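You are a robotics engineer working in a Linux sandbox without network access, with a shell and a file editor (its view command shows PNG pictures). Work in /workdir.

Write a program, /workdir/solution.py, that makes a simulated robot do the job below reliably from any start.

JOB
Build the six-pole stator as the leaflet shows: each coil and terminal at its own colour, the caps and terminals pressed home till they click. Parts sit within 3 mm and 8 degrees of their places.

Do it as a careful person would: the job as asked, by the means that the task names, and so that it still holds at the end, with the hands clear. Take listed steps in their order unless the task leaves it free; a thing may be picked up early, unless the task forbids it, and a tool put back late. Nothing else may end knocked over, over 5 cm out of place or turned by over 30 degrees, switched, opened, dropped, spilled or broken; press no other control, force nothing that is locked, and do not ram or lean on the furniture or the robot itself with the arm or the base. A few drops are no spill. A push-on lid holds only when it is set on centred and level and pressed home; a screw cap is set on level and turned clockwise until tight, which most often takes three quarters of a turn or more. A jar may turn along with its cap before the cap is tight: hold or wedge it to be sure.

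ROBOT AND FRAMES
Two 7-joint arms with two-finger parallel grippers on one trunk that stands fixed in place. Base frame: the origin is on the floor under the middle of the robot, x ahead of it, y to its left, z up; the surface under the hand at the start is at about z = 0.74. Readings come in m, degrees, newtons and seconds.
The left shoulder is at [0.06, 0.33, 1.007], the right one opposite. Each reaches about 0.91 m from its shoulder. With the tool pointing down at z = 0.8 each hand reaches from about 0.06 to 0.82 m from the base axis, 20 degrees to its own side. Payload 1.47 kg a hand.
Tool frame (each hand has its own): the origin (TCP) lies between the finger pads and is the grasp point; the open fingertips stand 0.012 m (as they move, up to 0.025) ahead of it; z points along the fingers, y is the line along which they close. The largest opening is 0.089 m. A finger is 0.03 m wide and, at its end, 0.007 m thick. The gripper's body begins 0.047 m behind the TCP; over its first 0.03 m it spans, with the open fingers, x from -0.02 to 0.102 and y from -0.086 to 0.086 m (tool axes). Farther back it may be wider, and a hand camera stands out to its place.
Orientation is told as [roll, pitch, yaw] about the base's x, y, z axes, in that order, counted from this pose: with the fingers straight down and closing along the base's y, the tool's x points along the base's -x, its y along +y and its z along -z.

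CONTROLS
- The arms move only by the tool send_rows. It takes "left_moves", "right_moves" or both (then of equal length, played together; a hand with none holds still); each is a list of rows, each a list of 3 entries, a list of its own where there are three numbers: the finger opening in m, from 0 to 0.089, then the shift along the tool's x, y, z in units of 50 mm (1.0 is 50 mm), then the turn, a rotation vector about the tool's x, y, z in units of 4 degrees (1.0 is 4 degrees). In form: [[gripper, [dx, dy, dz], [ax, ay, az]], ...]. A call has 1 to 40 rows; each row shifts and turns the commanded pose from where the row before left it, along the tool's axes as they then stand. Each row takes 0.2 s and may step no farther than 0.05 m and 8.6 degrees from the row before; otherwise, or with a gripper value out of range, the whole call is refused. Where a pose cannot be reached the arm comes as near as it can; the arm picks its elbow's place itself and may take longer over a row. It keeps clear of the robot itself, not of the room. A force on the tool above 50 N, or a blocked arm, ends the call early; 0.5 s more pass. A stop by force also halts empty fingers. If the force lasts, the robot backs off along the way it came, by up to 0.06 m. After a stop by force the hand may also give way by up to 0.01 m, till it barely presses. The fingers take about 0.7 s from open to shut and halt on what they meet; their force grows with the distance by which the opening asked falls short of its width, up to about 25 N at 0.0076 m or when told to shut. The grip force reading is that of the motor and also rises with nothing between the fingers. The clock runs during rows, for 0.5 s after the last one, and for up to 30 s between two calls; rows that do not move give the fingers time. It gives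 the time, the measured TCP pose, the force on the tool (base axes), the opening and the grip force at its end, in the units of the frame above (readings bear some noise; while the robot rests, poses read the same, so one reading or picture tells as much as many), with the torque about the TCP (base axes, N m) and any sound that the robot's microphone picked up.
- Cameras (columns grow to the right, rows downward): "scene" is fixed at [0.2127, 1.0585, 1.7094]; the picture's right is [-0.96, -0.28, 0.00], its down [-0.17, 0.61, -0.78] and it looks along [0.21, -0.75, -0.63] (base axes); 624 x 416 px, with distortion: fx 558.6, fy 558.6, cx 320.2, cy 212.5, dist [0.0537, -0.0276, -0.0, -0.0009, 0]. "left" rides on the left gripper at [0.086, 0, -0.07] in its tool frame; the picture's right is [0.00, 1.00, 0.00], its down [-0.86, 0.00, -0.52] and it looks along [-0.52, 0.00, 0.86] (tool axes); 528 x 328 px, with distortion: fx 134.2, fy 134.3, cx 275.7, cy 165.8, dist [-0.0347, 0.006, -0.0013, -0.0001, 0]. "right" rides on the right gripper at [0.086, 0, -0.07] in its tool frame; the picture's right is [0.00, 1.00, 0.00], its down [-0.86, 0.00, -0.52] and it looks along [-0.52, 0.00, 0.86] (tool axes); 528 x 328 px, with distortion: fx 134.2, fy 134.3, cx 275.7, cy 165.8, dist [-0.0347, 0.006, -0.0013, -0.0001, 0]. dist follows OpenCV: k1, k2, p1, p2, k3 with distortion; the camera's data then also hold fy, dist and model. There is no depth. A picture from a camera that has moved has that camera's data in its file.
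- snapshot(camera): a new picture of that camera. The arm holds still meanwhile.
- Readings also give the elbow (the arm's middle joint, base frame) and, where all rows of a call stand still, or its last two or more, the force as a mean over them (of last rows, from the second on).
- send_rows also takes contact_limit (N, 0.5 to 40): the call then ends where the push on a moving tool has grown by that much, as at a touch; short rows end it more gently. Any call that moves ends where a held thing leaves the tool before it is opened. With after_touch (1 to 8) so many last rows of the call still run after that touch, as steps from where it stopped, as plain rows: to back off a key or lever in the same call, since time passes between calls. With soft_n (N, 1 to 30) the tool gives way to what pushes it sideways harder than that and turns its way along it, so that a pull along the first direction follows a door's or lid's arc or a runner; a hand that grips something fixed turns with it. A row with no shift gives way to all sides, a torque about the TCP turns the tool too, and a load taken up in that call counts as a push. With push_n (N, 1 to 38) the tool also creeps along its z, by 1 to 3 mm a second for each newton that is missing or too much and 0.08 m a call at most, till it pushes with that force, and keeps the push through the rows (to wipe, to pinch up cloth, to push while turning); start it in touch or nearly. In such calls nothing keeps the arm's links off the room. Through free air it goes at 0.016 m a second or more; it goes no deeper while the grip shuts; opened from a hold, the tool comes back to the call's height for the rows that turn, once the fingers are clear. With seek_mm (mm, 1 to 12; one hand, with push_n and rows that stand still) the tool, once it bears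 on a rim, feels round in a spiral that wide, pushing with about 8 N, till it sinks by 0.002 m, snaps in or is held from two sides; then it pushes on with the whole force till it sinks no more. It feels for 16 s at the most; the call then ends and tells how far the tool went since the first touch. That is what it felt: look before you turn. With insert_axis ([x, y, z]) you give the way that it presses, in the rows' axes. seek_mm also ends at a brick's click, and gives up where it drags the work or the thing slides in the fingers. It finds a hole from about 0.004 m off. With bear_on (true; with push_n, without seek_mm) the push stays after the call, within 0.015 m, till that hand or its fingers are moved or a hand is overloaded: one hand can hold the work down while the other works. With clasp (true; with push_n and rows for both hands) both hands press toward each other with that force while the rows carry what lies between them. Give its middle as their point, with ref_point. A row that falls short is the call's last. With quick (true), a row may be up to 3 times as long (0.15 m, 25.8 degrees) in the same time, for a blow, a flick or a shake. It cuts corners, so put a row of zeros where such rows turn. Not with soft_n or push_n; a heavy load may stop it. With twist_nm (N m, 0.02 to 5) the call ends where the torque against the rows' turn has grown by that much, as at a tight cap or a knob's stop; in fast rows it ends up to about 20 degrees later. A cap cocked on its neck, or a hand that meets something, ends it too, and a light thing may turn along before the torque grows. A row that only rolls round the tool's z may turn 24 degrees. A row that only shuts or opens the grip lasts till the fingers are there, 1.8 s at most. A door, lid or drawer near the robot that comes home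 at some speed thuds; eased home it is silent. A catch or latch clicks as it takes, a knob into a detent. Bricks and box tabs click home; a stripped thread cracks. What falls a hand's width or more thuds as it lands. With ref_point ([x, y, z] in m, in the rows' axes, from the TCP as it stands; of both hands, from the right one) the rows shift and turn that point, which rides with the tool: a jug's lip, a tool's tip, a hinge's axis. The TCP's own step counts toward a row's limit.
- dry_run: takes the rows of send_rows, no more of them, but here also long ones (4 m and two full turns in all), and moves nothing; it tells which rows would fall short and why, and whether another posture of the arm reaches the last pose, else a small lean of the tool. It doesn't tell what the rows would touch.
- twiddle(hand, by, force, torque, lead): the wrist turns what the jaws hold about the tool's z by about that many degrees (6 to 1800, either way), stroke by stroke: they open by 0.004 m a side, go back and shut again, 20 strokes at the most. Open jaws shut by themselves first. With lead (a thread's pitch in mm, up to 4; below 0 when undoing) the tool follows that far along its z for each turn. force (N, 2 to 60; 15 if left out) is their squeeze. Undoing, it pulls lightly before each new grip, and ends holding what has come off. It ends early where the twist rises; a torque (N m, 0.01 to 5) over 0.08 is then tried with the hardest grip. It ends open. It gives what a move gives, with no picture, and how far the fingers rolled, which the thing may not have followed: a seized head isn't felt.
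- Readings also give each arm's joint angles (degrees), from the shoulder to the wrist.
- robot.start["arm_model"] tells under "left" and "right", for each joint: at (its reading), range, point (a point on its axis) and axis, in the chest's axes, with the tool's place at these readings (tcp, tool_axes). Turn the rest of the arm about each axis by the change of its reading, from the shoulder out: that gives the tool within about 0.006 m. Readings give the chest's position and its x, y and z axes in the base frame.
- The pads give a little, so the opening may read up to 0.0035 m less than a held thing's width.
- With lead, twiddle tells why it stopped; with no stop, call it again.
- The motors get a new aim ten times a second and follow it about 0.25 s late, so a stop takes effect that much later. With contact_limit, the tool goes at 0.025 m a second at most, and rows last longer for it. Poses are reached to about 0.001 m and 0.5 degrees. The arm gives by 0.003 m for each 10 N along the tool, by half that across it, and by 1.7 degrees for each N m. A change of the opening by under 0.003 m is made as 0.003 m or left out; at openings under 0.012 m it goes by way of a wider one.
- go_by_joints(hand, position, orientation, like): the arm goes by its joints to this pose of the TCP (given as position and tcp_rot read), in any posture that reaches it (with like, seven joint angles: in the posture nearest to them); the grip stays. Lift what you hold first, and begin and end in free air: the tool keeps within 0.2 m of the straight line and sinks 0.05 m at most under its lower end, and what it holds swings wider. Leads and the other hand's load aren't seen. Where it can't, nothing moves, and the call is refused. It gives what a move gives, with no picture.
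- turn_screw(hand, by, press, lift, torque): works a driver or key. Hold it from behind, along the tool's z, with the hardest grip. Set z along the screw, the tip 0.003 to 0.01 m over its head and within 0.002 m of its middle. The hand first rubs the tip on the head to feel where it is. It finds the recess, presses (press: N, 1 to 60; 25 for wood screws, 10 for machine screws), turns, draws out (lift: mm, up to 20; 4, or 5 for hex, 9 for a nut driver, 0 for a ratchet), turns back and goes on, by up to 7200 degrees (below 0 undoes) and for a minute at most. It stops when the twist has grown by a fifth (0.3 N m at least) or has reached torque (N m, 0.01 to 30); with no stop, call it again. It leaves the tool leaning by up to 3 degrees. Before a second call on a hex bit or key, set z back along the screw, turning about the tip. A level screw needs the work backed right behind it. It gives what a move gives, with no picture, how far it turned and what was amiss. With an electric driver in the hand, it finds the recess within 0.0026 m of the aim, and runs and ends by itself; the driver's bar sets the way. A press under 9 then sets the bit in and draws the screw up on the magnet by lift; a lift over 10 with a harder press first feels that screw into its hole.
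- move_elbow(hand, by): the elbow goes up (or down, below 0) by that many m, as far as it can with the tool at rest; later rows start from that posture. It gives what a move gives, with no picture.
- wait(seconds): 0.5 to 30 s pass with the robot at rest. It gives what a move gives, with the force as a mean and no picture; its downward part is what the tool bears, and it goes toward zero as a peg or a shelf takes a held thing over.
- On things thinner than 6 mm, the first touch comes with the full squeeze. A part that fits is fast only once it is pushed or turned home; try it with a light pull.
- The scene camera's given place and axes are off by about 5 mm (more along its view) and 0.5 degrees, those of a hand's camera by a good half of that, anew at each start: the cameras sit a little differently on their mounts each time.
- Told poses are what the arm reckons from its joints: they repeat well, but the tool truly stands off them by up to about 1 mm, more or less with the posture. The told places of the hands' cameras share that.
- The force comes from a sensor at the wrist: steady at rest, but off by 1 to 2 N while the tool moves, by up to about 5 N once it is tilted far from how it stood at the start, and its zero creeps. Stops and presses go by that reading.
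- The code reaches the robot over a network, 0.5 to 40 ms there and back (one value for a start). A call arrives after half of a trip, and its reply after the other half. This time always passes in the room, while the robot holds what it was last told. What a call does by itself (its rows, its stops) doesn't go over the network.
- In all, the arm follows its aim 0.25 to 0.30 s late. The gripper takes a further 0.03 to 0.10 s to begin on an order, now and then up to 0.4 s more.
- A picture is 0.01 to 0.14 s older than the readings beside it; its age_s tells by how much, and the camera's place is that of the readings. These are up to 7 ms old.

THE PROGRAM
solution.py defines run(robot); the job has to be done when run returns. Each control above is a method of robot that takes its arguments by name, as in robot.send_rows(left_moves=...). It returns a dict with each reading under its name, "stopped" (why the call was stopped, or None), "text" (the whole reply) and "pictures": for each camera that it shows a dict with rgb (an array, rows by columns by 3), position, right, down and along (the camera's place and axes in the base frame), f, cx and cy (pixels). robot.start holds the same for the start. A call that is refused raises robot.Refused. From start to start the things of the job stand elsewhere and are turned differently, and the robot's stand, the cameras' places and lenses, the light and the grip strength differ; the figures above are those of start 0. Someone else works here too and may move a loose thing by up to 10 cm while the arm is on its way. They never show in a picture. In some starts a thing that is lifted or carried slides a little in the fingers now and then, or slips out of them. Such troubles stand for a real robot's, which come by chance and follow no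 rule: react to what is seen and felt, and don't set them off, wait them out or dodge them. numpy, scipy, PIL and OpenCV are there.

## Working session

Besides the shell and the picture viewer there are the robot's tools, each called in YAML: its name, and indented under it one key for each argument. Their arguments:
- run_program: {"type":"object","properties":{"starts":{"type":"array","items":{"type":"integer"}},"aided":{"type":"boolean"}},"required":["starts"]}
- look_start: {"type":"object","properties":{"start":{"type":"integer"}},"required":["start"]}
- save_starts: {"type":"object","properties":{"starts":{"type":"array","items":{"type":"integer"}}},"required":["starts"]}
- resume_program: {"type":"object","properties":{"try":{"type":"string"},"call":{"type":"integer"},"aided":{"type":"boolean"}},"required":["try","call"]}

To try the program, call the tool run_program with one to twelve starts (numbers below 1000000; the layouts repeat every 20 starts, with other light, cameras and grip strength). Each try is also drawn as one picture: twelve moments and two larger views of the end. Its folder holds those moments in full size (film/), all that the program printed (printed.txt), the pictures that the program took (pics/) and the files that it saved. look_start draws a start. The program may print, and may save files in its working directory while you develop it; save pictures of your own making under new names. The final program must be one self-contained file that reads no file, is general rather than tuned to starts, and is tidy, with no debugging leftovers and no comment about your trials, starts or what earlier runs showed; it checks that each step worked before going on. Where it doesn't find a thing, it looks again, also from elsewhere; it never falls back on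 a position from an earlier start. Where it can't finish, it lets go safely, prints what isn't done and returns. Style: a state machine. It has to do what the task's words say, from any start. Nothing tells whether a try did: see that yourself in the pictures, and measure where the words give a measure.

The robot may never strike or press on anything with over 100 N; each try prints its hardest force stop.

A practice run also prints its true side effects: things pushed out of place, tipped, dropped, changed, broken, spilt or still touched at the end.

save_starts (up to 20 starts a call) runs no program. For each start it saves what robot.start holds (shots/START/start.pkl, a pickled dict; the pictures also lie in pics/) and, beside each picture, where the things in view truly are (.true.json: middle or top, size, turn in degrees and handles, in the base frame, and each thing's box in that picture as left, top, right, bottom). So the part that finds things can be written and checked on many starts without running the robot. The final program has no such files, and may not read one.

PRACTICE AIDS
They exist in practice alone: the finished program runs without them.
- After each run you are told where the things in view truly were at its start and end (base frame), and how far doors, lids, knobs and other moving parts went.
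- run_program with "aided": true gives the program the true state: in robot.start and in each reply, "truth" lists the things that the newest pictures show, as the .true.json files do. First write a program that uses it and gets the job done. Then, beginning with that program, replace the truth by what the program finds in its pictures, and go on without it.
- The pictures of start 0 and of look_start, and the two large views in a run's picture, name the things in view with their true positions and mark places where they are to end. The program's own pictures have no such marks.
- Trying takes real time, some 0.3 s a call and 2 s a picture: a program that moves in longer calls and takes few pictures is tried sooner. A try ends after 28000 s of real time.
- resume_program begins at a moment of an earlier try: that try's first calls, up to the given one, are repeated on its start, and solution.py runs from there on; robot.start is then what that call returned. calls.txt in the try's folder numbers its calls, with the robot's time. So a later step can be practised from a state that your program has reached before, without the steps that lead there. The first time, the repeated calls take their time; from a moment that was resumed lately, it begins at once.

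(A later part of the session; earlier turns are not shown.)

```bash
cd /workdir; cat src/c_shapes.py src/d_sight.py
```

```text
# ------------------------------------------------------------------ what the things look like

# Tints are (red - green, blue - green), in logarithms relative to the mat. Each colour is a line between
# two tints, how far from that line it may lie, and its range of brightness.
COLOURS = {
    'mat': ((0, 0), (0.02, -0.01), 0.1, -0.8, 0.4),
    'dark': ((0.08, -0.05), (0.35, -0.2), 0.17, -4, -0.45),
    'grey': ((0.16, -0.11), (0.28, -0.22), 0.09, -1.5, 0.7),
    'white': ((0.17, -0.15), (0.27, -0.23), 0.09, -0.15, 2),
    'cream': ((0.25, -0.38), (0.32, -0.58), 0.11, -0.7, 1),
    'wood': ((0.43, -0.43), (0.52, -0.6), 0.11, -0.9, 0.7),
    'brass': ((0.27, -0.42), (0.45, -1.2), 0.22, -1.1, 1),
    'track': ((0.45, -0.33), (0.75, -0.56), 0.14, -1, 0.8),
    'wire': ((0.6, -0.2), (1.15, -0.35), 0.26, -2, 0),
    'red': ((0.85, -0.23), (2.5, -0.3), 0.27, -2.2, 0.4),
    'green': ((-0.15, -0.48), (-1, -0.95), 0.22, -1.7, 0.5),
    'yellow': ((0.4, -0.9), (0.5, -2.5), 0.22, -1.3, 0.9),
}

# A convex solid in mm. `crisp`: its edges show in pictures. `upper`: the top's outline, if it tapers.
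Prism = namedtuple('Prism', 'colour outline bottom top crisp upper', defaults=(True, None))


class Shape:
    """A rigid form made of prisms, with lines (outline, height) drawn on it."""

    def __init__(self, prisms, lines=(), spacing=2.0):
        self.hulls, self.planes, self.colours = [], [], [list(COLOURS).index(p.colour) for p in prisms]
        edges, triangles, owners = [], [], []
        for number, prism in enumerate(prisms):
            low = np.insert(np.array(prism.outline, float), 2, prism.bottom, axis=1) * MM
            high = np.insert(np.array(prism.outline if prism.upper is None else prism.upper, float), 2, prism.top, axis=1) * MM
            next_low, next_high = np.roll(low, -1, 0), np.roll(high, -1, 0)
            side, up = unit(np.cross(next_low - low, high - low)), np.tile(UP, (len(low), 1))
            self.hulls.append(np.r_[low, high])
            self.planes.append(np.r_[np.c_[side, -(side * low).sum(1)], [[*UP, -high[0, 2]], [*-UP, low[0, 2]]]])
            triangles += [*zip(low, next_low, high), *zip(next_low, next_high, high),
                          *((high.mean(0), a, b) for a, b in zip(high, next_high)),
                          *((low.mean(0), b, a) for a, b in zip(low, next_low))]
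            owners += [number] * 4 * len(low)
            if prism.crisp:
                edges += [*zip(low, next_low, side, -up), *zip(high, next_high, side, up),
                          *zip(low, high, side, np.roll(side, 1, 0))]
        for outline, height in lines:
            points = np.insert(np.array(outline, float), 2, height, axis=1) * MM
            edges += [(a, b, UP, UP) for a, b in zip(points, points[1:])]
        self.corners = np.concatenate(self.hulls)
        self.centre = (self.corners.min(0) + self.corners.max(0)) / 2
        self.radius = np.linalg.norm(self.corners - self.centre, axis=1).max()
        if spacing:
            self.sample_faces(np.array(triangles), np.array(self.colours)[owners], spacing * MM)
        if edges:
            self.sample_edges(np.array(edges), max(1.2, spacing / 2) * MM)

    def sample_faces(self, triangles, colours, spacing):
        spans = triangles[:, 1:] - triangles[:, :1]
        normals = np.cross(spans[:, 0], spans[:, 1])
        areas = np.cumsum(np.linalg.norm(normals, axis=1) / 2)
        which = np.searchsorted(areas, np.arange(spacing ** 2 / 2, areas[-1], spacing ** 2))
        shares = np.arange(len(which))[:, None] * [0.75488, 0.56984] % 1
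        shares = np.where(shares.sum(1, keepdims=True) > 1, 1 - shares, shares)
        points, normals = triangles[which, 0] + (spans[which] * shares[..., None]).sum(1), unit(normals[which])
        bare = self.gap(points + 0.1 * MM * normals) > 0
        self.points, self.normals, self.paint, self.patch = points[bare], normals[bare], colours[which][bare], spacing ** 2

    def sample_edges(self, edges, spacing):
        lengths = np.linalg.norm(edges[:, 1] - edges[:, 0], axis=1)
        counts = np.maximum(1, ((lengths - 1.6 * MM) / spacing).astype(int) + 1)
        start, end, first, second = np.repeat(edges, counts, 0).transpose(1, 0, 2)
        along = np.concatenate([np.arange(count) - (count - 1) / 2 for count in counts])[:, None] * spacing
        self.edge_ways, self.edge_faces = unit(end - start), np.stack([first, second], 1)
        self.edge_points = (start + end) / 2 + along * self.edge_ways
        bend = (first * second).sum(1)
        self.edge_sharp = (bend < 0.9) | (bend > 0.99999)

    def gap(self, points):
        """About how far each point is from the form; below zero inside."""
        return np.min([(planes[:, :3] @ points.T + planes[:, 3:]).max(0) for planes in self.planes], axis=0)

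    def entry(self, eye, rays):
        """How far each ray from the eye goes till it meets the form, and which colour it meets."""
        depths, colours = np.full(len(rays), np.inf), np.zeros(len(rays), int)
        for hull, planes, colour in zip(self.hulls, self.planes, self.colours):
            near = within_ball(rays, hull.mean(0) - eye, np.linalg.norm(hull - hull.mean(0), axis=1).max())
            rates = planes[:, :3] @ rays[near].T + 1e-12
            steps = -(planes[:, :3] @ eye + planes[:, 3] + 2e-5)[:, None] / rates
            enter, leave = np.where(rates < 0, steps, 0).max(0), np.where(rates > 0, steps, np.inf).min(0)
            hit = (enter > 0) & (enter < leave) & (enter < depths[near])
            depths[near[hit]], colours[near[hit]] = enter[hit], colour
        return depths, colours

    def edges_seen_from(self, eye):
        sight = self.edge_points - eye
        facing = ((self.edge_faces * sight[:, None]).sum(2) < 0).sum(1)
        shown = np.flatnonzero((facing == 1) | ((facing == 2) & self.edge_sharp))
        return shown[self.entry(eye, unit(sight[shown]))[0] > np.linalg.norm(sight[shown], axis=1) - 0.3 * MM]


def unit(vectors):
    return vectors / np.linalg.norm(vectors, axis=-1, keepdims=True)


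def within_ball(rays, way, radius):
    """The numbers of the rays that pass through a ball."""
    slack = way @ way - radius ** 2
    return np.flatnonzero(rays @ way > np.sqrt(slack)) if slack > 0 else np.arange(len(rays))


def box(x0, x1, y0, y1=None):
    y0, y1 = (-y0, y0) if y1 is None else sorted((y0, y1))
    return [(x0, y0), (x1, y0), (x1, y1), (x0, y1)]


def arc(radius, first, last, count):
    angles = np.radians(np.linspace(first, last, count))
    return radius * np.c_[np.cos(angles), np.sin(angles)]


def disc(radius, centre=(0, 0), count=24):
    return arc(radius, 0, 360, count + 1)[:-1] + centre


def turned(outline, degrees):
    return np.array(outline, float) @ turn('z', degrees)[:2, :2].T


def closed(outline):
    return np.r_[outline, outline[:1]]


def sector(inner, outer, first, last):
    return np.r_[arc(outer, first, last, 3), arc(inner, last, first, 2)]


MARKS = {30: 'red', 90: 'yellow', 150: 'green', 210: 'red', 270: 'yellow', 330: 'green'}
SOCKETS = {210: 'red', 180: 'green', 150: 'yellow'}
STUDS = (0, 112, -112)


def housing_shape():
    prisms, lines = [], [(arc(28, 0, 360, 49), 6)]
    cheek = np.array([(59.1, 4.9), (81.2, 13), (79.4, 21.6), (76.6, 30), (59.1, 23.2)])
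    for angle, colour in MARKS.items():
        walls = (cheek, cheek[::-1] * (1, -1), [(67.3, -7.9), (81.2, -13), (82.3, 0), (81.2, 13), (67.3, 7.9)],
                 turned([(62.8, -9.4), (81.4, -12.3), (82.3, 0), (81.4, 12.3), (62.8, 9.4)], 30))
        prisms += [Prism('grey', turned(wall, angle), 0, 51.15, False) for wall in walls]
        prisms += [Prism('grey', sector(28.5, 68, angle + a, angle + a + 30), 0, 5.95, False) for a in (0, 30)]
        prisms.append(Prism(colour, sector(68.3, 82.3, angle - 9, angle + 9), 51, 51.25, False))
        lines.append((closed(np.r_[arc(67.75, angle - 9, angle + 9, 5), arc(82.4, angle + 9, angle - 9, 5)]), 51.25))
        lines += [(arc(radius, angle + 11, angle + 49, 10), 51.2) for radius in (73.4, 82.3)]
        lines += [(turned([(67.3, 7.9 * s), (59.1, 4.9 * s), (59.1, 15 * s)], angle), 51.2) for s in (1, -1)]
    for angle in STUDS:
        place = turned((76, 0), angle)
        prisms += [Prism('grey', disc(5.5, place), 51.2, 75), Prism('grey', disc(2.5, place), 75, 90.5)]
    return Shape(prisms, lines, 4)


def coil_shape(colour):
    return Shape([Prism(colour, box(-7.9, 7.9, 9.8), 53.4, 68),
                  Prism('dark', box(10, 11.5, 17), 0, 54.4), Prism('dark', box(-11.5, -10, 17), 0, 54.4),
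                  Prism('grey', [(-17, -14), (-11.5, -17), (-11.5, 17), (-17, 14)], 11, 45),
                  Prism('grey', [(11.5, -4.6), (19.9, -7.6), (19.9, 7.6), (11.5, 4.6)], 11, 45),
                  Prism('wire', box(-10, 10, 15.5), 4, 50.4, False), Prism('wire', box(-10, 10, 12), 1, 53.9, False)])


def wedge_shape():
    return Shape([Prism('cream', box(-6.9, 6.9, 3.8), 54, 67.5),
                  Prism('cream', [(-11.2, -3.75), (6.25, -13.8), (9, -9.2), (9, 9.2), (6.25, 13.8), (-11.2, 3.75)], 0, 54)])


def ring_shape():
    prisms = [Prism('dark', sector(44.5, 62, a, a + 20), 0, 9, False) for a in range(-170, 190, 20)]
    prisms += [Prism('track', sector(46.5, 59.8, a, a + 20), 9, 9.4, False) for a in range(-130, 130, 20)]
    prisms += [Prism(colour, disc(8.6, turned((52.9, 0), angle)), 9, 14) for angle, colour in SOCKETS.items()]
    lines = [(arc(radius + side, -130, 130, 60), 9.4) for radius in (47.4, 52.9, 58.4) for side in (-1.4, 1.4)]
    ear = np.r_[[(62, -8.2)], arc(8.2, -90, 90, 9) + (76, 0), [(62, 8.2)]]
    for angle in STUDS:
        prisms.append(Prism('dark', turned(ear, angle), 0, 9, False))
        lines += [(turned(ear, angle), 9), (turned(closed(disc(3.2, (76, 0), 12)), angle), 9)]
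    return Shape(prisms, lines, 3)


def cap_shape():
    return Shape([Prism('white', disc(7.5), 0, 13), Prism('white', disc(7.5), 13, 15, upper=disc(5.6)),
                  Prism('dark', disc(2.7, count=8), -0.05, 1, False)], spacing=1.3)


def terminal_shape(colour):
    return Shape([Prism('brass', disc(2.4, count=16), 0, 12), Prism(colour, disc(7), 12, 32),
                  Prism('brass', disc(3.5, count=16), 32, 37)], spacing=1.3)


HOLES = (-42, 0, 42)


def block_shape():
    tabs = [Prism('grey', box(-11, 11, 60 * s, 82 * s), 0, 4, False) for s in (1, -1)]
    return Shape([Prism('wood', box(-14, 14, 60), 0, 18)] + tabs, [(closed(disc(3, (0, y), 12)), 18) for y in HOLES], 3)


def leaflet_shape():
    return Shape([Prism('white', box(0, 190, 212), 0, 262, False, box(136, 138, 212))], spacing=12)


@functools.lru_cache(maxsize=None)
def hand_shape(opening):
    """The gripper with its camera and wrist, in the tool's frame, for an opening in mm."""
    half, tip = opening / 2, tip_ahead(opening * MM) / MM
    prisms = [Prism('white', box(-30, 30, 62), -120, -47, False), Prism('white', box(30, 104, 30), -115, -47, False),
              Prism('white', disc(55, count=8), -300, -100, False)]
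    for s in (1, -1):
        prisms += [Prism('dark', box(-15, 15, s * half, s * (half + 7.2)), tip - 40, tip, False),
                   Prism('dark', box(-8, 8, s * half, s * (half + 14)), tip - 40, tip - 11, False),
                   Prism('dark', box(-12, 12, s * half, s * (half + 18)), tip - 53, tip - 39, False),
                   Prism('dark', box(-14, 14, s * half, s * (half + 36)), -77, tip - 50, False)]
    return Shape(prisms, spacing=0)


# ------------------------------------------------------------------ seeing

class Thing:
    """Something on the mat: its kind, colour, form and pose."""

    def __init__(self, kind, colour, pose):
        self.kind, self.colour, self.pose = kind, colour, pose
        self.shape = shape_of(kind, colour)

    @property
    def centre(self):
        return apply(self.pose, self.shape.centre)

    def __str__(self):
        return f'{self.colour} {self.kind}'.strip()


@functools.lru_cache(maxsize=None)
def shape_of(kind, colour):
    maker = {'housing': housing_shape, 'coil': coil_shape, 'wedge': wedge_shape, 'ring': ring_shape, 'cap': cap_shape,
             'terminal': terminal_shape, 'block': block_shape, 'leaflet': leaflet_shape}[kind]
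    return maker(colour) if colour else maker()


def nudge(change):
    """The pose for a small change: three shifts and a rotation vector."""
    return shift(*change[:3]) @ spin(change[3:])


def camera_pose(picture):
    pose = shift(*picture['position'])
    pose[:3, :3] = Rotation.from_matrix(np.c_[picture['right'], picture['down'], picture['along']]).as_matrix()
    return pose


class Camera:
    """A hand's camera: its lens, its told mount, and the error of that mount once it is measured."""

    def __init__(self, picture, tool):
        self.focal = np.array([picture['f'], picture.get('fy', picture['f'])])
        self.middle = np.array([picture['cx'], picture['cy']])
        self.lens = np.array(picture.get('dist', np.zeros(5)), float)
        self.height, self.width = picture['rgb'].shape[:2]
        self.mount, self.error = inverse(tool) @ camera_pose(picture), np.zeros(6)
        target = (np.mgrid[:self.height, :self.width][::-1].reshape(2, -1).T - self.middle) / self.focal
        flat = target
        for _ in range(12):
            flat = flat + target - self.distort(flat)
        self.rays = unit(np.insert(flat, 2, 1, axis=1))
        self.field = np.abs(flat).max(0)
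        self.mat = self.mat_colour(picture['rgb'])

    @staticmethod
    def mat_colour(rgb):
        """The logarithm of the mat's colour: it is the bluest large area in sight."""
        logs = np.log(cv2.blur(rgb, (5, 5))[::3, ::3].reshape(-1, 3) + 6.0)
        blueness = logs[:, 2] - logs[:, 0]
        return np.median(logs[blueness > np.percentile(blueness, 95) - 0.15], axis=0)

    def suits(self, rgb):
        """For each colour, how well each pixel suits it, from 0 to 1."""
        red, green, blue = np.log(rgb.reshape(-1, 3).T + 6) - self.mat[:, None].astype(np.float32)
        redness, blueness, brightness, suits = red - green, blue - green, (red + green + blue) / 3, []
        for (x0, y0), (x1, y1), radius, darkest, brightest in COLOURS.values():
            x, y, dx, dy = redness - x0, blueness - y0, x1 - x0, y1 - y0
            share = np.clip((x * dx + y * dy) / (dx * dx + dy * dy), 0, 1)
            off = ((x - share * dx) ** 2 + (y - share * dy) ** 2) / radius ** 2
            off += (brightness - np.clip(brightness, darkest, brightest)) ** 2 / 0.15 ** 2
            suits.append(1 / (1 + off * off * off))
        return np.array(suits)

    def distort(self, flat):
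        k1, k2, p1, p2, k3 = self.lens
        x, y = flat[..., 0], flat[..., 1]
        r2 = x * x + y * y
        gain = 1 + r2 * (k1 + r2 * (k2 + r2 * k3)) + 2 * p1 * y + 2 * p2 * x
        return np.stack([x * gain + p2 * r2, y * gain + p1 * r2], -1)

    def pixels(self, points):
        """Column and row of points given in the camera's frame."""
        flat = points[..., :2] / np.maximum(points[..., 2:], 1e-4)
        return self.distort(np.clip(flat, -1.1 * self.field, 1.1 * self.field)) * self.focal + self.middle

    def cells(self, points):
        """The numbers of the pixels that show the points; the picture's rim stands for all outside it."""
        pixels = np.clip(self.pixels(points) + 0.5, 0, (self.width - 1, self.height - 1)).astype(int)
        return pixels[..., 1] * self.width + pixels[..., 0]


class View:
    """One picture, with how well each pixel suits each colour."""

    def __init__(self, camera, picture, opening):
        self.camera, self.told, self.slack = camera, camera_pose(picture), np.zeros(6)
        self.tool = self.told @ inverse(camera.mount)
        self.rgb = picture['rgb'].astype(np.float32)
        suits = camera.suits(self.rgb)
        self.rewards = (1.25 * suits - 0.25 - 0.75 * suits[0] * (1 - suits)).astype(np.float16)
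        self.drawings, self.screens = {}, None
        cells, _, _ = self.draw(hand_shape(round(opening / MM)), self.tool)
        covered = np.pad(np.zeros((camera.height - 2, camera.width - 2), np.uint8), 1, constant_values=1)
        covered.flat[cells] = 1
        self.covered = cv2.dilate(covered, np.ones((5, 5), np.uint8)).ravel() > 0
        self.hide_behind([])

    @property
    def pose(self):
        return self.told @ nudge(self.camera.error + self.slack)

    def draw(self, shape, pose):
        """The pixels that a form covers, with its depth and colour there."""
        seen = inverse(self.pose) @ pose
        cells = within_ball(self.camera.rays, apply(seen, shape.centre), shape.radius)
        depths, colours = shape.entry(inverse(seen)[:3, 3], self.camera.rays[cells] @ seen[:3, :3])
        hit = np.isfinite(depths)
        return cells[hit], depths[hit].astype(np.float32), colours[hit].astype(np.uint8)

    def hide_behind(self, things):
        """From now on, what lies behind these things or behind the hand doesn't count."""
        poses = [thing.pose for thing in things]
        if self.screens is not None and len(poses) == len(self.screens) and all(a is b for a, b in zip(poses, self.screens)):
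            return
        self.screens, depth = poses, np.full(len(self.covered), 9, np.float32)
        self.known = np.zeros(len(depth), np.uint8)
        for thing in things:
            if thing not in self.drawings or self.drawings[thing][0] is not thing.pose:
                self.drawings[thing] = (thing.pose, *self.draw(thing.shape, thing.pose))
            _, cells, depths, colours = self.drawings[thing]
            front = depths < depth[cells]
            depth[cells[front]], self.known[cells[front]] = depths[front], colours[front]
        self.depth = cv2.erode(depth.reshape(self.rgb.shape[:2]), np.ones((3, 3), np.uint8)).ravel() + 3 * MM
        self.depth[self.covered] = 0

    def rewards_of(self, shape, poses, every):
        """For each pose and each patch of the form's surface: its reward and its visible area, in pixels."""
        seen = inverse(self.pose) @ poses
        turns = seen[:, :3, :3].transpose(0, 2, 1)
        points, normals = shape.points[::every] @ turns + seen[:, None, :3, 3], shape.normals[::every] @ turns
        cells, distances = self.camera.cells(points), np.sqrt(np.einsum('...i,...i', points, points))
        facing = np.maximum(-np.einsum('...i,...i', points, normals), 0) * (distances < self.depth[cells])
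        areas = facing / distances ** 3 * (shape.patch * every * self.camera.focal[0] ** 2)
        return areas * self.rewards[shape.paint[::every], cells], areas

    def edges(self, thing, reach):
        """Finds a thing's edges within `reach` pixels of where its pose puts them.

        Gives the edge points in the camera's frame, how far each lies from the edge found (pixels),
        how that changes as the point moves, and a weight.
        """
        seen = inverse(self.pose) @ thing.pose
        shown = thing.shape.edges_seen_from(inverse(seen)[:3, 3])
        points = apply(seen, thing.shape.edge_points[shown])
        pixels = self.camera.pixels(points)
        ways = self.camera.pixels(points + MM * thing.shape.edge_ways[shown] @ seen[:3, :3].T) - pixels
        lengths = np.linalg.norm(ways, axis=1)
        good = (np.linalg.norm(points, axis=1) < self.depth[self.camera.cells(points)]) & (lengths > 0.2)
        points, pixels, ways, lengths = points[good], pixels[good], unit(ways[good]), lengths[good]
        if len(points) == 0:
            return points, lengths, points, lengths
        across, steps = ways[:, ::-1] * (-1, 1), np.arange(-reach - 0.75, reach + 0.76, 0.25)
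        lines = [(pixels + side * ways)[:, None] + steps[:, None] * across[:, None] for side in (-0.5, 0.5)]
        profile = sum(cv2.remap(self.rgb, line.astype(np.float32), None, cv2.INTER_CUBIC) for line in lines) / 2
        slope, steps = np.linalg.norm(profile[:, 4:] - profile[:, :-4], axis=2), steps[3:-3]
        peaks = np.where((slope[:, 1:-1] >= slope[:, :-2]) & (slope[:, 1:-1] > slope[:, 2:]), slope[:, 1:-1], 0)
        best, rows = (peaks * np.exp(-0.5 * (steps / (0.6 * reach)) ** 2)).argmax(1), np.arange(len(points))
        before, peak, after = (slope[rows, best + i] for i in range(3))
        found = steps[best] + 0.125 * (before - after) / np.minimum(before - 2 * peak + after, -1e-6)
        weights = np.clip((peaks[rows, best] - 8) / 25, 0, 1) * np.sqrt(np.minimum(lengths, 1))
        rates = np.stack([((self.camera.pixels(points + step) - pixels) * across).sum(1) for step in np.eye(3) * 1e-5], 1) / 1e-5
        return points, -np.where(weights > 0, found, 0), rates, weights


def freedom(shifts, turns):
    """How far a pose may be off along and about each axis, from mm and degrees."""
    return np.r_[np.array(shifts) * MM, np.radians(turns)]


def likeness(views, shape, poses, every=1):
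    """The summed reward of each pose, and the area that it is summed over."""
    return sum(np.sum(view.rewards_of(shape, np.array(poses), every), axis=2) for view in views)


def climb(views, shape, pose, spread, every=1, frame=np.eye(4)):
    """The pose nearby whose colours suit the pictures best. `spread` holds along and about the frame's axes."""
    random, scale = np.random.default_rng(0), 1.0
    while scale > 0.12:
        changes = random.normal(size=(10, 6)) * spread * scale
        changes = np.r_[np.zeros((1, 6)), changes, -changes]
        centre, moves = apply(pose, shape.centre), np.tile(np.eye(4), (len(changes), 1, 1))
        moves[:, :3, :3] = Rotation.from_rotvec(changes[:, 3:] @ frame[:3, :3].T).as_matrix()
        moves[:, :3, 3] = centre - moves[:, :3, :3] @ centre + changes[:, :3] @ frame[:3, :3].T
        rewards, areas = likeness(views, shape, moves @ pose, every)
        pose = moves[rewards.argmax()] @ pose
        scale *= 0.9 if rewards.max() - rewards[0] > 0.02 * areas[0] else 0.5
    return pose


def adjust(views, loose, others=(), reaches=(2.5, 2, 1.5, 1.2), mounts=False):
    """Moves things till their edges lie on those in the pictures.

    `loose` lists (thing, frame, freedom): each thing moves along and about its frame's axes, about as far as
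    its freedom says. With `mounts`, the camera of the views is corrected too. Tells what share of each
    thing's edges was found.
    """
    size = 6 * (len(loose) + len(views) + 1)
    slack = freedom([0.4] * 3, [0.08] * 3) * (1 if len(views) > 1 else 1e-3)
    mount = freedom([3] * 3, [0.3] * 3) * (1 if mounts else 1e-4)
    prior = np.concatenate([spread for _, _, spread in loose] + [slack] * len(views) + [mount]) ** -2.0
    starts, state, camera = [thing.pose for thing, _, _ in loose], np.zeros(size), views[0].camera
    error = camera.error
    for view in views:
        view.slack = np.zeros(6)
    for reach in reaches:
        blocks, misses, weights, owners = [], [], [], []
        for v, view in enumerate(views):
            for t, (thing, frame, _) in enumerate(loose):
                view.hide_behind([other for other in [*others, *(entry[0] for entry in loose)] if other is not thing])
                points, miss, rates, weight = view.edges(thing, reach)
                local = inverse(frame) @ view.pose
                local_rates = rates @ local[:3, :3].T
                block = np.zeros((len(points), size // 6, 6))
                block[:, t] = np.c_[local_rates, np.cross(apply(local, points), local_rates)]
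                block[:, len(loose) + v] = block[:, -1] = -np.c_[rates, np.cross(points, rates)]
                blocks.append(block.reshape(-1, size))
                misses.append(miss), weights.append(weight), owners.append(np.full(len(miss), t))
        jacobian, miss, weight, owner = (np.concatenate(rows) for rows in (blocks, misses, weights, owners))
        step = np.zeros(size)
        for _ in range(6):
            weighted = jacobian.T * (weight / (1 + ((miss + jacobian @ step) / (0.25 * reach)) ** 2) / 0.6 ** 2)
            step = -np.linalg.solve(weighted @ jacobian + np.diag(prior), weighted @ miss + prior * state)
        state += step
        changes = state.reshape(-1, 6)
        for (thing, frame, _), start, change in zip(loose, starts, changes):
            thing.pose = frame @ nudge(change) @ inverse(frame) @ start
        for view, change in zip(views, changes[len(loose):]):
            view.slack = change.copy()
        camera.error = error + changes[-1]
    found = (np.abs(miss + jacobian @ step) < 0.5) & (weight > 0.1)
    return [found[owner == t].sum() / max((owner == t).sum(), 10) for t in range(len(loose))]


def best_fit(views, thing, poses, frame, spread, others, reaches=(2.5, 2, 1.5, 1.2)):
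    """Fits the thing's edges from each of the poses and keeps the best. Tells what share of them was found."""
    results = []
    for pose in poses:
        thing.pose = pose
        results.append((adjust(views, [(thing, frame, spread)], others, reaches)[0], thing.pose))
    share, thing.pose = max(results, key=lambda result: result[0])
    return share


def edge_score(view, thing):
    """How well edges in the picture run along the thing's own, from 0 to 1."""
    _, misses, _, weights = view.edges(thing, 1.5)
    return np.sum(np.minimum(1, 3 * weights) * np.exp(-misses ** 2)) / (len(misses) + 10)


def stayed(first, later, thing):
    """What share of a held thing's cross edges lie in a later picture where they lay in the first."""
    first.hide_behind([])
    twin = copy.copy(first)
    twin.rgb = later.rgb
    (_, before, rates, weights), (_, after, _, again) = first.edges(thing, 2.5), twin.edges(thing, 2.5)
    weights = np.sqrt(weights) * (np.abs(before) < 1) * (np.abs(rates[:, 1]) > np.abs(rates[:, 0]))
    DEBUG.append((weights, after - before, again))
    return weights @ ((np.abs(after - before) < 0.9) & (again > 0)) / (weights.sum() + 1e-9)
```

```bash
cd /workdir; cat src/e_find.py src/f_plan.py
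```

```text
# ------------------------------------------------------------------ finding things

BENCH = ((0.16, -0.72), (0.98, 0.72))
ROUND = ('cap', 'terminal')
FIXTURES = ('housing', 'leaflet', 'block')
UPRIGHT, LYING, IN_BLOCK = np.eye(4), turn('y', 90), shift(z=5.6 * MM)

# For each kind: a point on it (mm) with the colour that shows there (its own, if none is given),
# the ways it usually rests, and the ways it may rest after a fall.
Looks = namedtuple('Looks', 'key colour usual fallen')
LOOKS = {
    'housing': Looks((0, 75, 51), 'yellow', [UPRIGHT], []),
    'leaflet': Looks((20, 0, 38), 'white', [UPRIGHT], []),
    'ring': Looks((-52.9, 0, 13), 'green', [UPRIGHT], []),
    'block': Looks((0, 20, 17), 'wood', [UPRIGHT], []),
    'coil': Looks((0, 0, 62), '', [UPRIGHT], [LYING @ turn('z', roll) for roll in (0, 42, 90, 180, 270, 318)]),
    'wedge': Looks((0, 0, 35), 'cream', [UPRIGHT], [LYING @ turn('z', roll) for roll in (0, 120, 240)]),
    'terminal': Looks((0, 0, 22), '', [LYING, IN_BLOCK], []),
    'cap': Looks((0, 0, 8), 'white', [UPRIGHT], [LYING, turn('y', 180)]),
}


def resting(shape, attitude):
    return shift(z=TABLE + max(0, -apply(attitude, shape.corners)[:, 2].min())) @ attitude


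def votes_for(views, colour, height, area):
    """A grid of points at one height, and how well the pictures agree on a colour at each."""
    grid = np.stack(np.meshgrid(*(np.arange(low, high, 4 * MM) for low, high in zip(*area)), [height]), -1)[:, :, 0]
    total, weight = np.zeros(grid.shape[:2]), np.full(grid.shape[:2], 3.0)
    for view in views:
        points = apply(inverse(view.pose), grid)
        cells, distances = view.camera.cells(points), np.linalg.norm(points, axis=-1)
        share = (distances < view.depth[cells]) / distances ** 2
        behind = view.known[cells]
        total += share * (view.rewards[list(COLOURS).index(colour), cells] - (behind > 0) * np.maximum(view.rewards[behind, cells], 0))
        weight += share
    return grid, ndimage.gaussian_filter(total / weight, 0.8)


def find_mat(views):
    """The lowest and highest x and y of the mat."""
    for view in views:
        view.hide_behind([])
    grid, votes = votes_for(views, 'mat', TABLE, BENCH)
    return np.percentile(grid[ndimage.binary_opening(votes > 0.15, iterations=3)][:, :2], (0, 100), axis=0)


def spots_of(views, colour, height, area, known):
    """Where a colour shows at one height, outside the known things; the clearest places first."""
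    grid, votes = votes_for(views, colour, height, area)
    peaks = (votes == ndimage.maximum_filter(votes, 7)) & (votes > 0.05)
    spots = grid[peaks][np.argsort(-votes[peaks])]
    for thing in known:
        spots = spots[thing.shape.gap(apply(inverse(thing.pose), spots)) > (0.02 if thing.kind == 'leaflet' else 0)]
    return spots


def quality(views, thing):
    """How well the pictures bear the thing out: up to 1, and about -1 where they show the bare mat there.

    Each of its colours counts, small patches too. Also tells over how many pixels it shows.
    """
    shape = thing.shape
    rewards, areas = np.sum([view.rewards_of(shape, thing.pose[None], 1) for view in views], axis=0)[:, 0]
    rewards, areas = np.bincount(shape.paint, rewards), np.bincount(shape.paint, areas)
    return np.sqrt(areas) @ (rewards / (areas + 8)) / (np.sqrt(areas).sum() + 1e-9), areas.sum()


def merit_of(views, thing):
    """Its quality, less where the pictures suit it just as well all around, as on a bare table of its colour."""
    step = 0.6 * thing.shape.radius + 0.015
    rewards, areas = likeness(views, thing.shape, [shift(*way) @ thing.pose for way in disc(step, count=8)], 5)
    around = max(0, np.percentile(rewards / (areas + 15), 65) + 0.15)
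    return quality(views, thing)[0] - (0 if thing.kind in ('housing', 'leaflet') else around)


def settle(views, thing, poses, spread):
    """Tries the thing in the poses, and moves it to the best place near the two best of them."""
    shape = thing.shape
    every = max(1, len(shape.points) // 300)
    rewards, areas = likeness(views, shape, poses, every)
    order = np.argsort(-rewards)
    thing.pose = poses[order[0]]
    if (rewards / (areas + 15)).max() > -0.35:
        other = next((i for i in order if apart(poses[i], thing.pose)[1] > 50), None)
        poses = [climb(views, shape, poses[i], spread, every=every) for i in (order[0], other) if i is not None]
        thing.pose = poses[likeness(views, shape, poses)[0].argmax()]


def overlap(one, other):
    if np.linalg.norm(one.centre - other.centre) > one.shape.radius + other.shape.radius:
        return False
    for a, b in ((one, other), (other, one)):
        inner = (a.shape.points - 3.5 * MM * a.shape.normals)[::5]
        if (b.shape.gap(apply(inverse(b.pose) @ a.pose, inner)) < -2.1 * MM).mean() > 0.06:
            return True
    return False


def find(views, wanted, known, area, fallen=False):
    """Looks for the wanted things, given as (kind, colour), among the known ones. Gives those found."""
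    wanted, found = list(wanted), []
    for kind, looks in LOOKS.items():
        guesses = []
        for colour in sorted({colour for name, colour in wanted if name == kind}):
            for view in views:
                view.hide_behind([*known, *found])
            shape = shape_of(kind, colour)
            spread = freedom([max(4, 80 * shape.radius)] * 2 + [0], [0, 0, 12])
            for attitude in looks.usual + (looks.fallen if fallen else []):
                rest = resting(shape, attitude)
                key = apply(rest, np.array(looks.key) * MM)
                angles = [0] if kind in ROUND and abs(rest[2, 2]) > 0.5 else range(-75, 76, 15) if kind == 'leaflet' else range(0, 360, 15)
                for spot in spots_of(views, looks.colour or colour, key[2], area, [*known, *found])[:6 + 3 * wanted.count((kind, colour))]:
                    guess = Thing(kind, colour, None)
                    settle(views, guess, [shift(*spot) @ turn('z', a) @ shift(*-key) @ rest for a in angles], spread)
                    guesses.append((merit_of(views, guess), guess))
        for merit, guess in sorted(guesses, key=lambda entry: -entry[0]):
            DEBUG.append((merit, guess))
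            if merit > 0.15 and (kind, guess.colour) in wanted and not any(overlap(guess, t) for t in [*known, *found]):
                wanted.remove((kind, guess.colour))
                found.append(guess)
                guess.merit = merit
    return found
DEBUG = []


def refine(views, thing, others, spread):
    """Fits a resting thing's edges to the pictures, either way round. Tells what share of them was found."""
    if thing.kind == 'leaflet':
        return 1.0
    for view in views:
        view.hide_behind(others)
    turns = {'housing': (0, 180), 'coil': (0, 180), 'wedge': range(0, 360, 60), 'terminal': (0, 180)}.get(thing.kind, (0,))
    centre, start, results = thing.centre, thing.pose, []
    if thing.kind in ('housing', 'terminal'):
        centre = apply(start, (0, 0, 22 * MM))
    for angle in turns if (start[2, 2] > 0.9) != (thing.kind == 'terminal') else (0,):
        pose = shift(*centre) @ turn('z', angle) @ shift(*-centre) @ start
        thing.pose = climb(views, thing.shape, pose, np.minimum(spread, freedom([4, 4, 2], [5, 5, 12])),
                           every=max(1, len(thing.shape.points) // 600))
        share = adjust(views, [(thing, shift(*centre), spread)], others)[0]
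        results.append((share + quality(views, thing)[0], share, thing.pose))
    thing.results = [(round(float(r[0]), 2), round(float(r[1]), 2)) for r in results]
    _, share, thing.pose = max(results, key=lambda result: result[0])
    return share




# ------------------------------------------------------------------ planning

Step = namedtuple('Step', 'kind colour angle')
ORDER = ([[Step('coil', colour, angle) for angle in MARKS if MARKS[angle] == colour] for colour in ('yellow', 'green', 'red')]
         + [[Step('wedge', '', angle) for angle in range(0, 360, 60)], [Step('ring', '', 0)], [Step('cap', '', angle) for angle in STUDS]]
         + [[Step('terminal', colour, angle)] for angle, colour in SOCKETS.items()])

# In mm. A part's seat lies at `radius` and `height` on its `base`. It is held `hover` above the seat to be
# looked at, has gone in once it is less than `inside` above it, and is let go at `release` at the lowest.
Seat = namedtuple('Seat', 'base radius height hover inside release room')
SEATS = {
    'coil': Seat('housing', 47.2, 6, 50, 4, 0, -1),
    'wedge': Seat('housing', 53.1, 6, 72, 13, 9.5, -2.5),
    'ring': Seat('housing', 0, 75, 21, 4, 0, 0),
    'cap': Seat('housing', 76, 84, 13, 3.7, 2, 0),
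    'terminal': Seat('ring', 52.9, 2, 17, 7, 2, 2.5),
}

# The tool's pose in the part's frame, the width between the pads, and how unwelcome the grasp is.
Grasp = namedtuple('Grasp', 'tool width cost')
# One transfer: to the seat of `step`, or without a step to a place on the mat.
Move = namedtuple('Move', 'arm part grasp opening goal step cost')


def seat_pose(step, base):
    seat = SEATS[step.kind]
    return base.pose @ turn('z', step.angle) @ shift(seat.radius * MM, 0, seat.height * MM)


def lean_of(tool):
    return np.degrees(np.arccos(np.clip(-tool[2, 2], -1, 1)))


def is_upright(pose):
    return pose[2, 2] > 0.96


def is_square(pose):
    """Whether it stands or lies exactly level, as on the bare mat."""
    return min(abs(pose[2, 2]), np.linalg.norm(pose[2, :2])) < 0.002


def pinches(point, azimuth, width, bite, leans=(), cost=0):
    """Grasps around a point (mm) that close across the part: from its top, and leaning by the given angles.

    The fingertips reach `bite` past the point. Leaning fingers may also take it with a corner of their pads.
    """
    holds = [(0, 0, bite)] + [(lean * s, aside, 4.2 if aside else bite) for lean in leans for s in (1, -1) for aside in (0, 10.8, -10.8)]
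    frame = shift(*np.array(point) * MM) @ turn('z', azimuth)
    return [Grasp(frame @ turn('y', lean) @ DOWN @ shift(aside * MM, 0, reach * MM - tip_ahead(width * MM)),
                  width * MM, cost + abs(lean) / 20 + 0.3 * bool(aside)) for lean, aside, reach in holds]


def grasps_for(part):
    """The ways to take a part as it lies. Azimuth 180 puts the hand's camera on the part's +x side."""
    kind, upright = part.kind, is_upright(part.pose)
    level = heading(part.pose[2, :2])
    azimuths = range(0, 360, 30) if abs(part.pose[2, 2]) > 0.96 else (level, level + 180)
    if kind == 'ring':
        return [grasp for angle in (56, -56, 30, -30, 82, -82) for side in (90, -90)
                for grasp in pinches((*turned((50.7, 0), angle), 5), angle + side, 21, 4, (15,), abs(abs(angle) - 56) / 50)]
    if kind == 'cap':
        return [grasp for azimuth in azimuths for grasp in pinches((0, 0, 9), azimuth, 15, 5.5, (15, 30, 45, 60))]
    if kind == 'terminal':
        return [grasp for azimuth in azimuths for grasp in pinches((0, 0, 25), azimuth, 14, 9 if upright else 5.3, (15, 30, 45, 60, 90))]
    if not upright:
        grasps = []
        for azimuth in azimuths:
            across = turned(part.shape.points[np.abs(part.shape.points[:, 2] - 0.036) < 0.008, :2] / MM, -azimuth)[:, 1]
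            middle = turned((0, (across.min() + across.max()) / 2), azimuth)
            grasps += pinches((*middle, 36), azimuth, np.ptp(across), 7, (30, 45, 60, 90))
        return grasps
    faces = {'coil': ((180, 20, 0), (0, 20, 0.6), (90, 16, 1.5), (270, 16, 1.5)),
             'wedge': ((180, 8, 0), (0, 8, 0.3), (90, 14, 1.5), (270, 14, 1.5))}[kind]
    point, bite = ((0, 0, 62), 6) if kind == 'coil' else ((1, 0, 61), 4)
    return [grasp for azimuth, width, cost in faces for grasp in pinches(point, azimuth, width, bite, (15, 30, 45), cost)]


def points_of(things):
    return np.concatenate([apply(thing.pose, thing.shape.points[::2]) for thing in things])


def clearance(tool, opening, points):
    """How far the hand stays from the points."""
    local = apply(inverse(tool), points)
    local = local[(local[:, 2] < 0.035) & (np.abs(local[:, 0]) < 0.12) & (np.abs(local[:, 1]) < 0.1)]
    return hand_shape(round(opening / MM)).gap(local).min() if len(local) else 1.0


def backed(tool, by):
    return tool @ shift(z=-by)


class Planner:
    """Chooses arm, grasp and goal for a part, clear of the other things."""

    def __init__(self, arms, things, mat, working):
        self.arms, self.things, self.mat, self.working = arms, things, mat, working
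        self.leaflets = [thing for thing in things if thing.kind == 'leaflet']

    def one(self, kind):
        return next(thing for thing in self.things if thing.kind == kind)

    def off_leaflet(self, tool, corners, margin=0.012):
        return all(leaflet.shape.gap(apply(inverse(leaflet.pose) @ tool, corners)).min() > margin for leaflet in self.leaflets)

    def room(self, tool, opening, points):
        """The hand's clearance; below zero where it meets the table or the leaflet."""
        corners = hand_shape(round(opening / MM)).corners
        if apply(tool, corners)[:, 2].min() < TABLE + MM or not self.off_leaflet(tool, corners):
            return -1.0
        return clearance(tool, opening, points)

    @staticmethod
    def strain(arm, tool):
        """How awkward it is for the arm to work at this pose and to rise from it; infinite if it can't."""
        joints = arm.chain.solve(tool)
        higher = [None] if joints is None else [arm.chain.follow(joints, pose) for pose in (backed(tool, 0.04), raised(tool, 0.1))]
        if any(posture is None or not arm.chain.allows(posture) for posture in higher):
            return np.inf
        return abs(np.degrees(joints[2])) / 30 + max(0, 45 - np.degrees(min(posture[3] for posture in higher))) / 15

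    def taking(self, part, grasp, points):
        """The opening to come down with and what the grasp costs for lack of room, or None."""
        tool = part.pose @ grasp.tool
        if clearance(grasp.tool, grasp.width + 2 * MM, part.shape.points) < 0:
            return None
        for play, cost in ((14 * MM, 0), (7 * MM, 0.7)):
            room = min(self.room(pose, grasp.width + play, points) for pose in (tool, backed(tool, 0.02), backed(tool, 0.04)))
            if room > 1.5 * MM:
                return grasp.width + play, cost + max(0, 6 - room / MM) / 3
        return None

    def best(self, part, goals, limit=np.inf):
        """The cheapest move of the part to one of the goals, given as (pose, step), or None."""
        points = points_of([thing for thing in self.things if thing is not part])
        options = []
        for grasp in grasps_for(part):
            lean = lean_of(part.pose @ grasp.tool)
            for goal, step in goals:
                if max(lean, lean_of(goal @ grasp.tool)) < 66 and not (step and grasp.cost > 0.7 and part.kind in ('coil', 'wedge')):
                    options.append((grasp.cost + (lean / 40) ** 2 + (lean_of(goal @ grasp.tool) / 40) ** 2, grasp, goal, step))
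        takings, best = {}, None
        for cost, grasp, goal, step in sorted(options, key=lambda option: option[0]):
            if cost >= limit - 0.05:
                break
            if id(grasp) not in takings:
                taking = self.taking(part, grasp, points)
                takings[id(grasp)] = taking, [(arm, self.strain(arm, part.pose @ grasp.tool)) for arm in self.arms if taking]
            taking, strains = takings[id(grasp)]
            strains = [(arm, cost + taking[1] + strain + 0.7 * (arm is not self.working)) for arm, strain in strains]
            strains = [(arm, strain) for arm, strain in strains if strain < limit - 0.05]
            tool = raised(goal, SEATS[part.kind].release * MM if step else 0) @ grasp.tool
            room = self.room(tool, grasp.width + (4 if step else 10) * MM, points) / MM if strains else -np.inf
            if room > (SEATS[part.kind].room if step else 4):
                for arm, strain in strains:
                    total = strain + self.strain(arm, tool) + (max(0, 6 - room) / 2 if part.kind in ROUND else 0)
                    if total < limit:
                        best, limit = Move(arm, part, grasp, taking[0], goal, step, total), total
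        return best

    def seats_for(self, steps):
        azimuths = range(0, 360, 15 if steps[0].kind == 'terminal' else 30) if steps[0].kind in ROUND else (0,)
        return [(seat_pose(step, self.one(SEATS[step.kind].base)) @ turn('z', azimuth), step) for step in steps for azimuth in azimuths]

    def free_spots(self, part):
        """Places on the mat with much room around them, not far from the part and the housing."""
        points = points_of([thing for thing in self.things if thing is not part])[::3, :2]
        lows, highs = np.maximum(self.mat[0] + 0.07, (0.3, -0.5)), np.minimum(self.mat[1] - 0.07, (0.7, 0.5))
        grid = np.stack(np.meshgrid(*(np.arange(low, high, 0.02) for low, high in zip(lows, highs))), -1).reshape(-1, 2)
        room = spatial.cKDTree(points).query(grid)[0] - part.shape.radius
        far = sum(np.linalg.norm(grid - thing.centre[:2], axis=1) for thing in (part, self.one('housing')))
        far += 4 * np.maximum(0, np.min([np.linalg.norm(grid - arm.chain.shoulder[:2], axis=1) for arm in self.arms], axis=0) - 0.52)
        spots = []
        for i in np.argsort(0.08 * far - np.minimum(room, 0.06)):
            if room[i] > 0.008 and all(np.linalg.norm(grid[i] - spot) > 0.09 for spot in spots) and self.on_open_mat(grid[i]):
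                spots.append(grid[i])
        return spots[:8]

    def on_open_mat(self, spot):
        return self.off_leaflet(np.eye(4), np.array([[*spot, TABLE + MM]]), 0.05)

    def plan(self, parts, steps):
        """A move that seats one of the parts, or else one that sets a part down where it can be taken for that."""
        seats, best = self.seats_for(steps), None
        for part in sorted(parts, key=lambda part: np.linalg.norm(part.centre - self.one('housing').centre)):
            if is_square(part.pose):
                best = self.best(part, seats, best.cost - 0.5 if best else 12) or best
        for part in parts if best is None else []:
            best = best or self.staging(part, seats)
        return best

    def staging(self, part, seats):
        attitudes = [LYING if part.kind == 'terminal' else UPRIGHT] + ([LYING] if part.kind == 'cap' else [])
        for attitude in attitudes:
            rest = resting(part.shape, attitude)
            rest = shift(*-apply(rest, part.shape.centre)[:2]) @ rest
            if not is_upright(rest) and abs(part.pose[2, 2]) < 0.96:
                rest = rest @ turn('z', 180 - heading(part.pose[2, :2]))
            for spot in self.free_spots(part):
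                goals = [shift(*spot) @ turn('z', angle) @ rest for angle in range(0, 360, 30)]
                while goals and (move := self.best(part, [(goal, None) for goal in goals], 12)):
                    if Planner(self.arms, [t for t in self.things if t is not part], self.mat, move.arm).best(
                            Thing(part.kind, part.colour, move.goal), seats, 9):
                        return move
                    goals = [goal for goal in goals if goal is not move.goal]
        return None

    def laying_down(self, arm, part, held):
        """A pose on the mat in which the arm can let go of the part that it holds, or None."""
        points = points_of(self.things)
        for attitude in (LYING if part.kind == 'terminal' else UPRIGHT, LYING):
            rest = resting(part.shape, attitude)
            rest = shift(*-apply(rest, part.shape.centre)[:2]) @ rest
            for spot, drop in itertools.product(self.free_spots(part), (0, 0.01, 0.02)):
                for angle, roll in itertools.product(range(0, 360, 45), range(0, 360, 15) if part.kind in ROUND else (0, 180)):
                    goal = shift(*spot, drop) @ turn('z', angle) @ rest @ turn('z', roll)
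                    tool = goal @ inverse(held)
                    if lean_of(tool) < 66 and self.room(tool, arm.width + 0.01, points) > 4 * MM and self.strain(arm, tool) < 3:
                        return goal
        return None

    def pressing(self, point):
        """The arm and the pose that put the shut fingertips on a point from above, or None."""
        points, options = points_of(self.things), []
        for lean, azimuth in itertools.product((0, 12), range(0, 360, 30)):
            tool = shift(*point) @ turn('z', azimuth) @ turn('x', lean) @ DOWN @ shift(z=-tip_ahead(0))
            room = self.room(tool, 0, points[np.linalg.norm(points[:, :2] - point[:2], axis=1) > 9 * MM])
            options += [(lean / 4 + self.strain(arm, tool) + max(0, 3 - room / MM) / 2 + 3 * (arm is not self.working)
                         + apart(arm.aim, tool)[1] / 300, arm, tool) for arm in self.arms]
        cost, arm, tool = min(options, key=lambda option: option[0])
        return (arm, tool) if np.isfinite(cost) else None

    def within_reach(self, arm, tool):
        """The pose, drawn toward easy reach and away from the leaflet as far as need be."""
        corners = hand_shape(round(OPEN / MM)).corners
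        home = arm.chain.shoulder[:2] * (1, 0.5) + (0.34, 0)
        for share in np.linspace(0, 1, 21):
            pose = shift(*(home - tool[:2, 3]) * share) @ tool
            if self.off_leaflet(pose, corners, 0.025) and arm.chain.solve(pose) is not None:
                return pose
        return pose

    def route(self, arm, goal, load=None):
        """Poses that lead the hand over all things to the goal. `load`: the corners of what it holds."""
        corners = hand_shape(round(arm.opening / MM)).corners
        corners = corners if load is None else np.r_[corners, load]
        joints = arm.chain.solve(goal)
        shares = np.linspace(0, 1, 13)
        turns = [between(arm.aim, goal, share) if joints is None or share in (0, 1)
                 else arm.chain.forward(arm.joints + (joints - arm.joints) * share)[0] for share in shares]
        tops = [np.zeros((0, 3))] + [apply(thing.pose, thing.shape.corners) for thing in self.things if thing.kind != 'leaflet']
        tops = np.concatenate(tops)
        for pull in (0, 0.05, 0.1, 0.16, 0.24, 0.32):
            ends = [pose[:3, 3] - (min(pull, max(0, pose[0, 3] - 0.35)), 0, 0) for pose in (arm.aim, goal)]
            path = [arm.aim] + [shift(*ends[0] + (ends[1] - ends[0]) * share - pose[:3, 3]) @ pose
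                                for share, pose in zip(shares, turns)] + [goal]
            height = max(self.safe_height(pose, corners, tops) for pose in path[1:-1])
            first, last = max(height, arm.aim[2, 3]), max(height, goal[2, 3])
            path = [at_height(pose, first + (last - first) * share) for pose, share in zip(path, [0, *shares, 1])]
            if all(self.off_leaflet(pose, corners, 0.01) for pose in path[1:-1]):
                break
        return path + [goal]

    @staticmethod
    def safe_height(tool, corners, tops):
        """The lowest height of the TCP at which the hand passes over everything near it."""
        near = tops[np.linalg.norm(tops[:, :2] - tool[:2, 3], axis=1) < 0.17, 2]
        return near.max(initial=TABLE + 0.02) + 0.016 + tool[2, 3] - apply(tool, corners)[:, 2].min()
```

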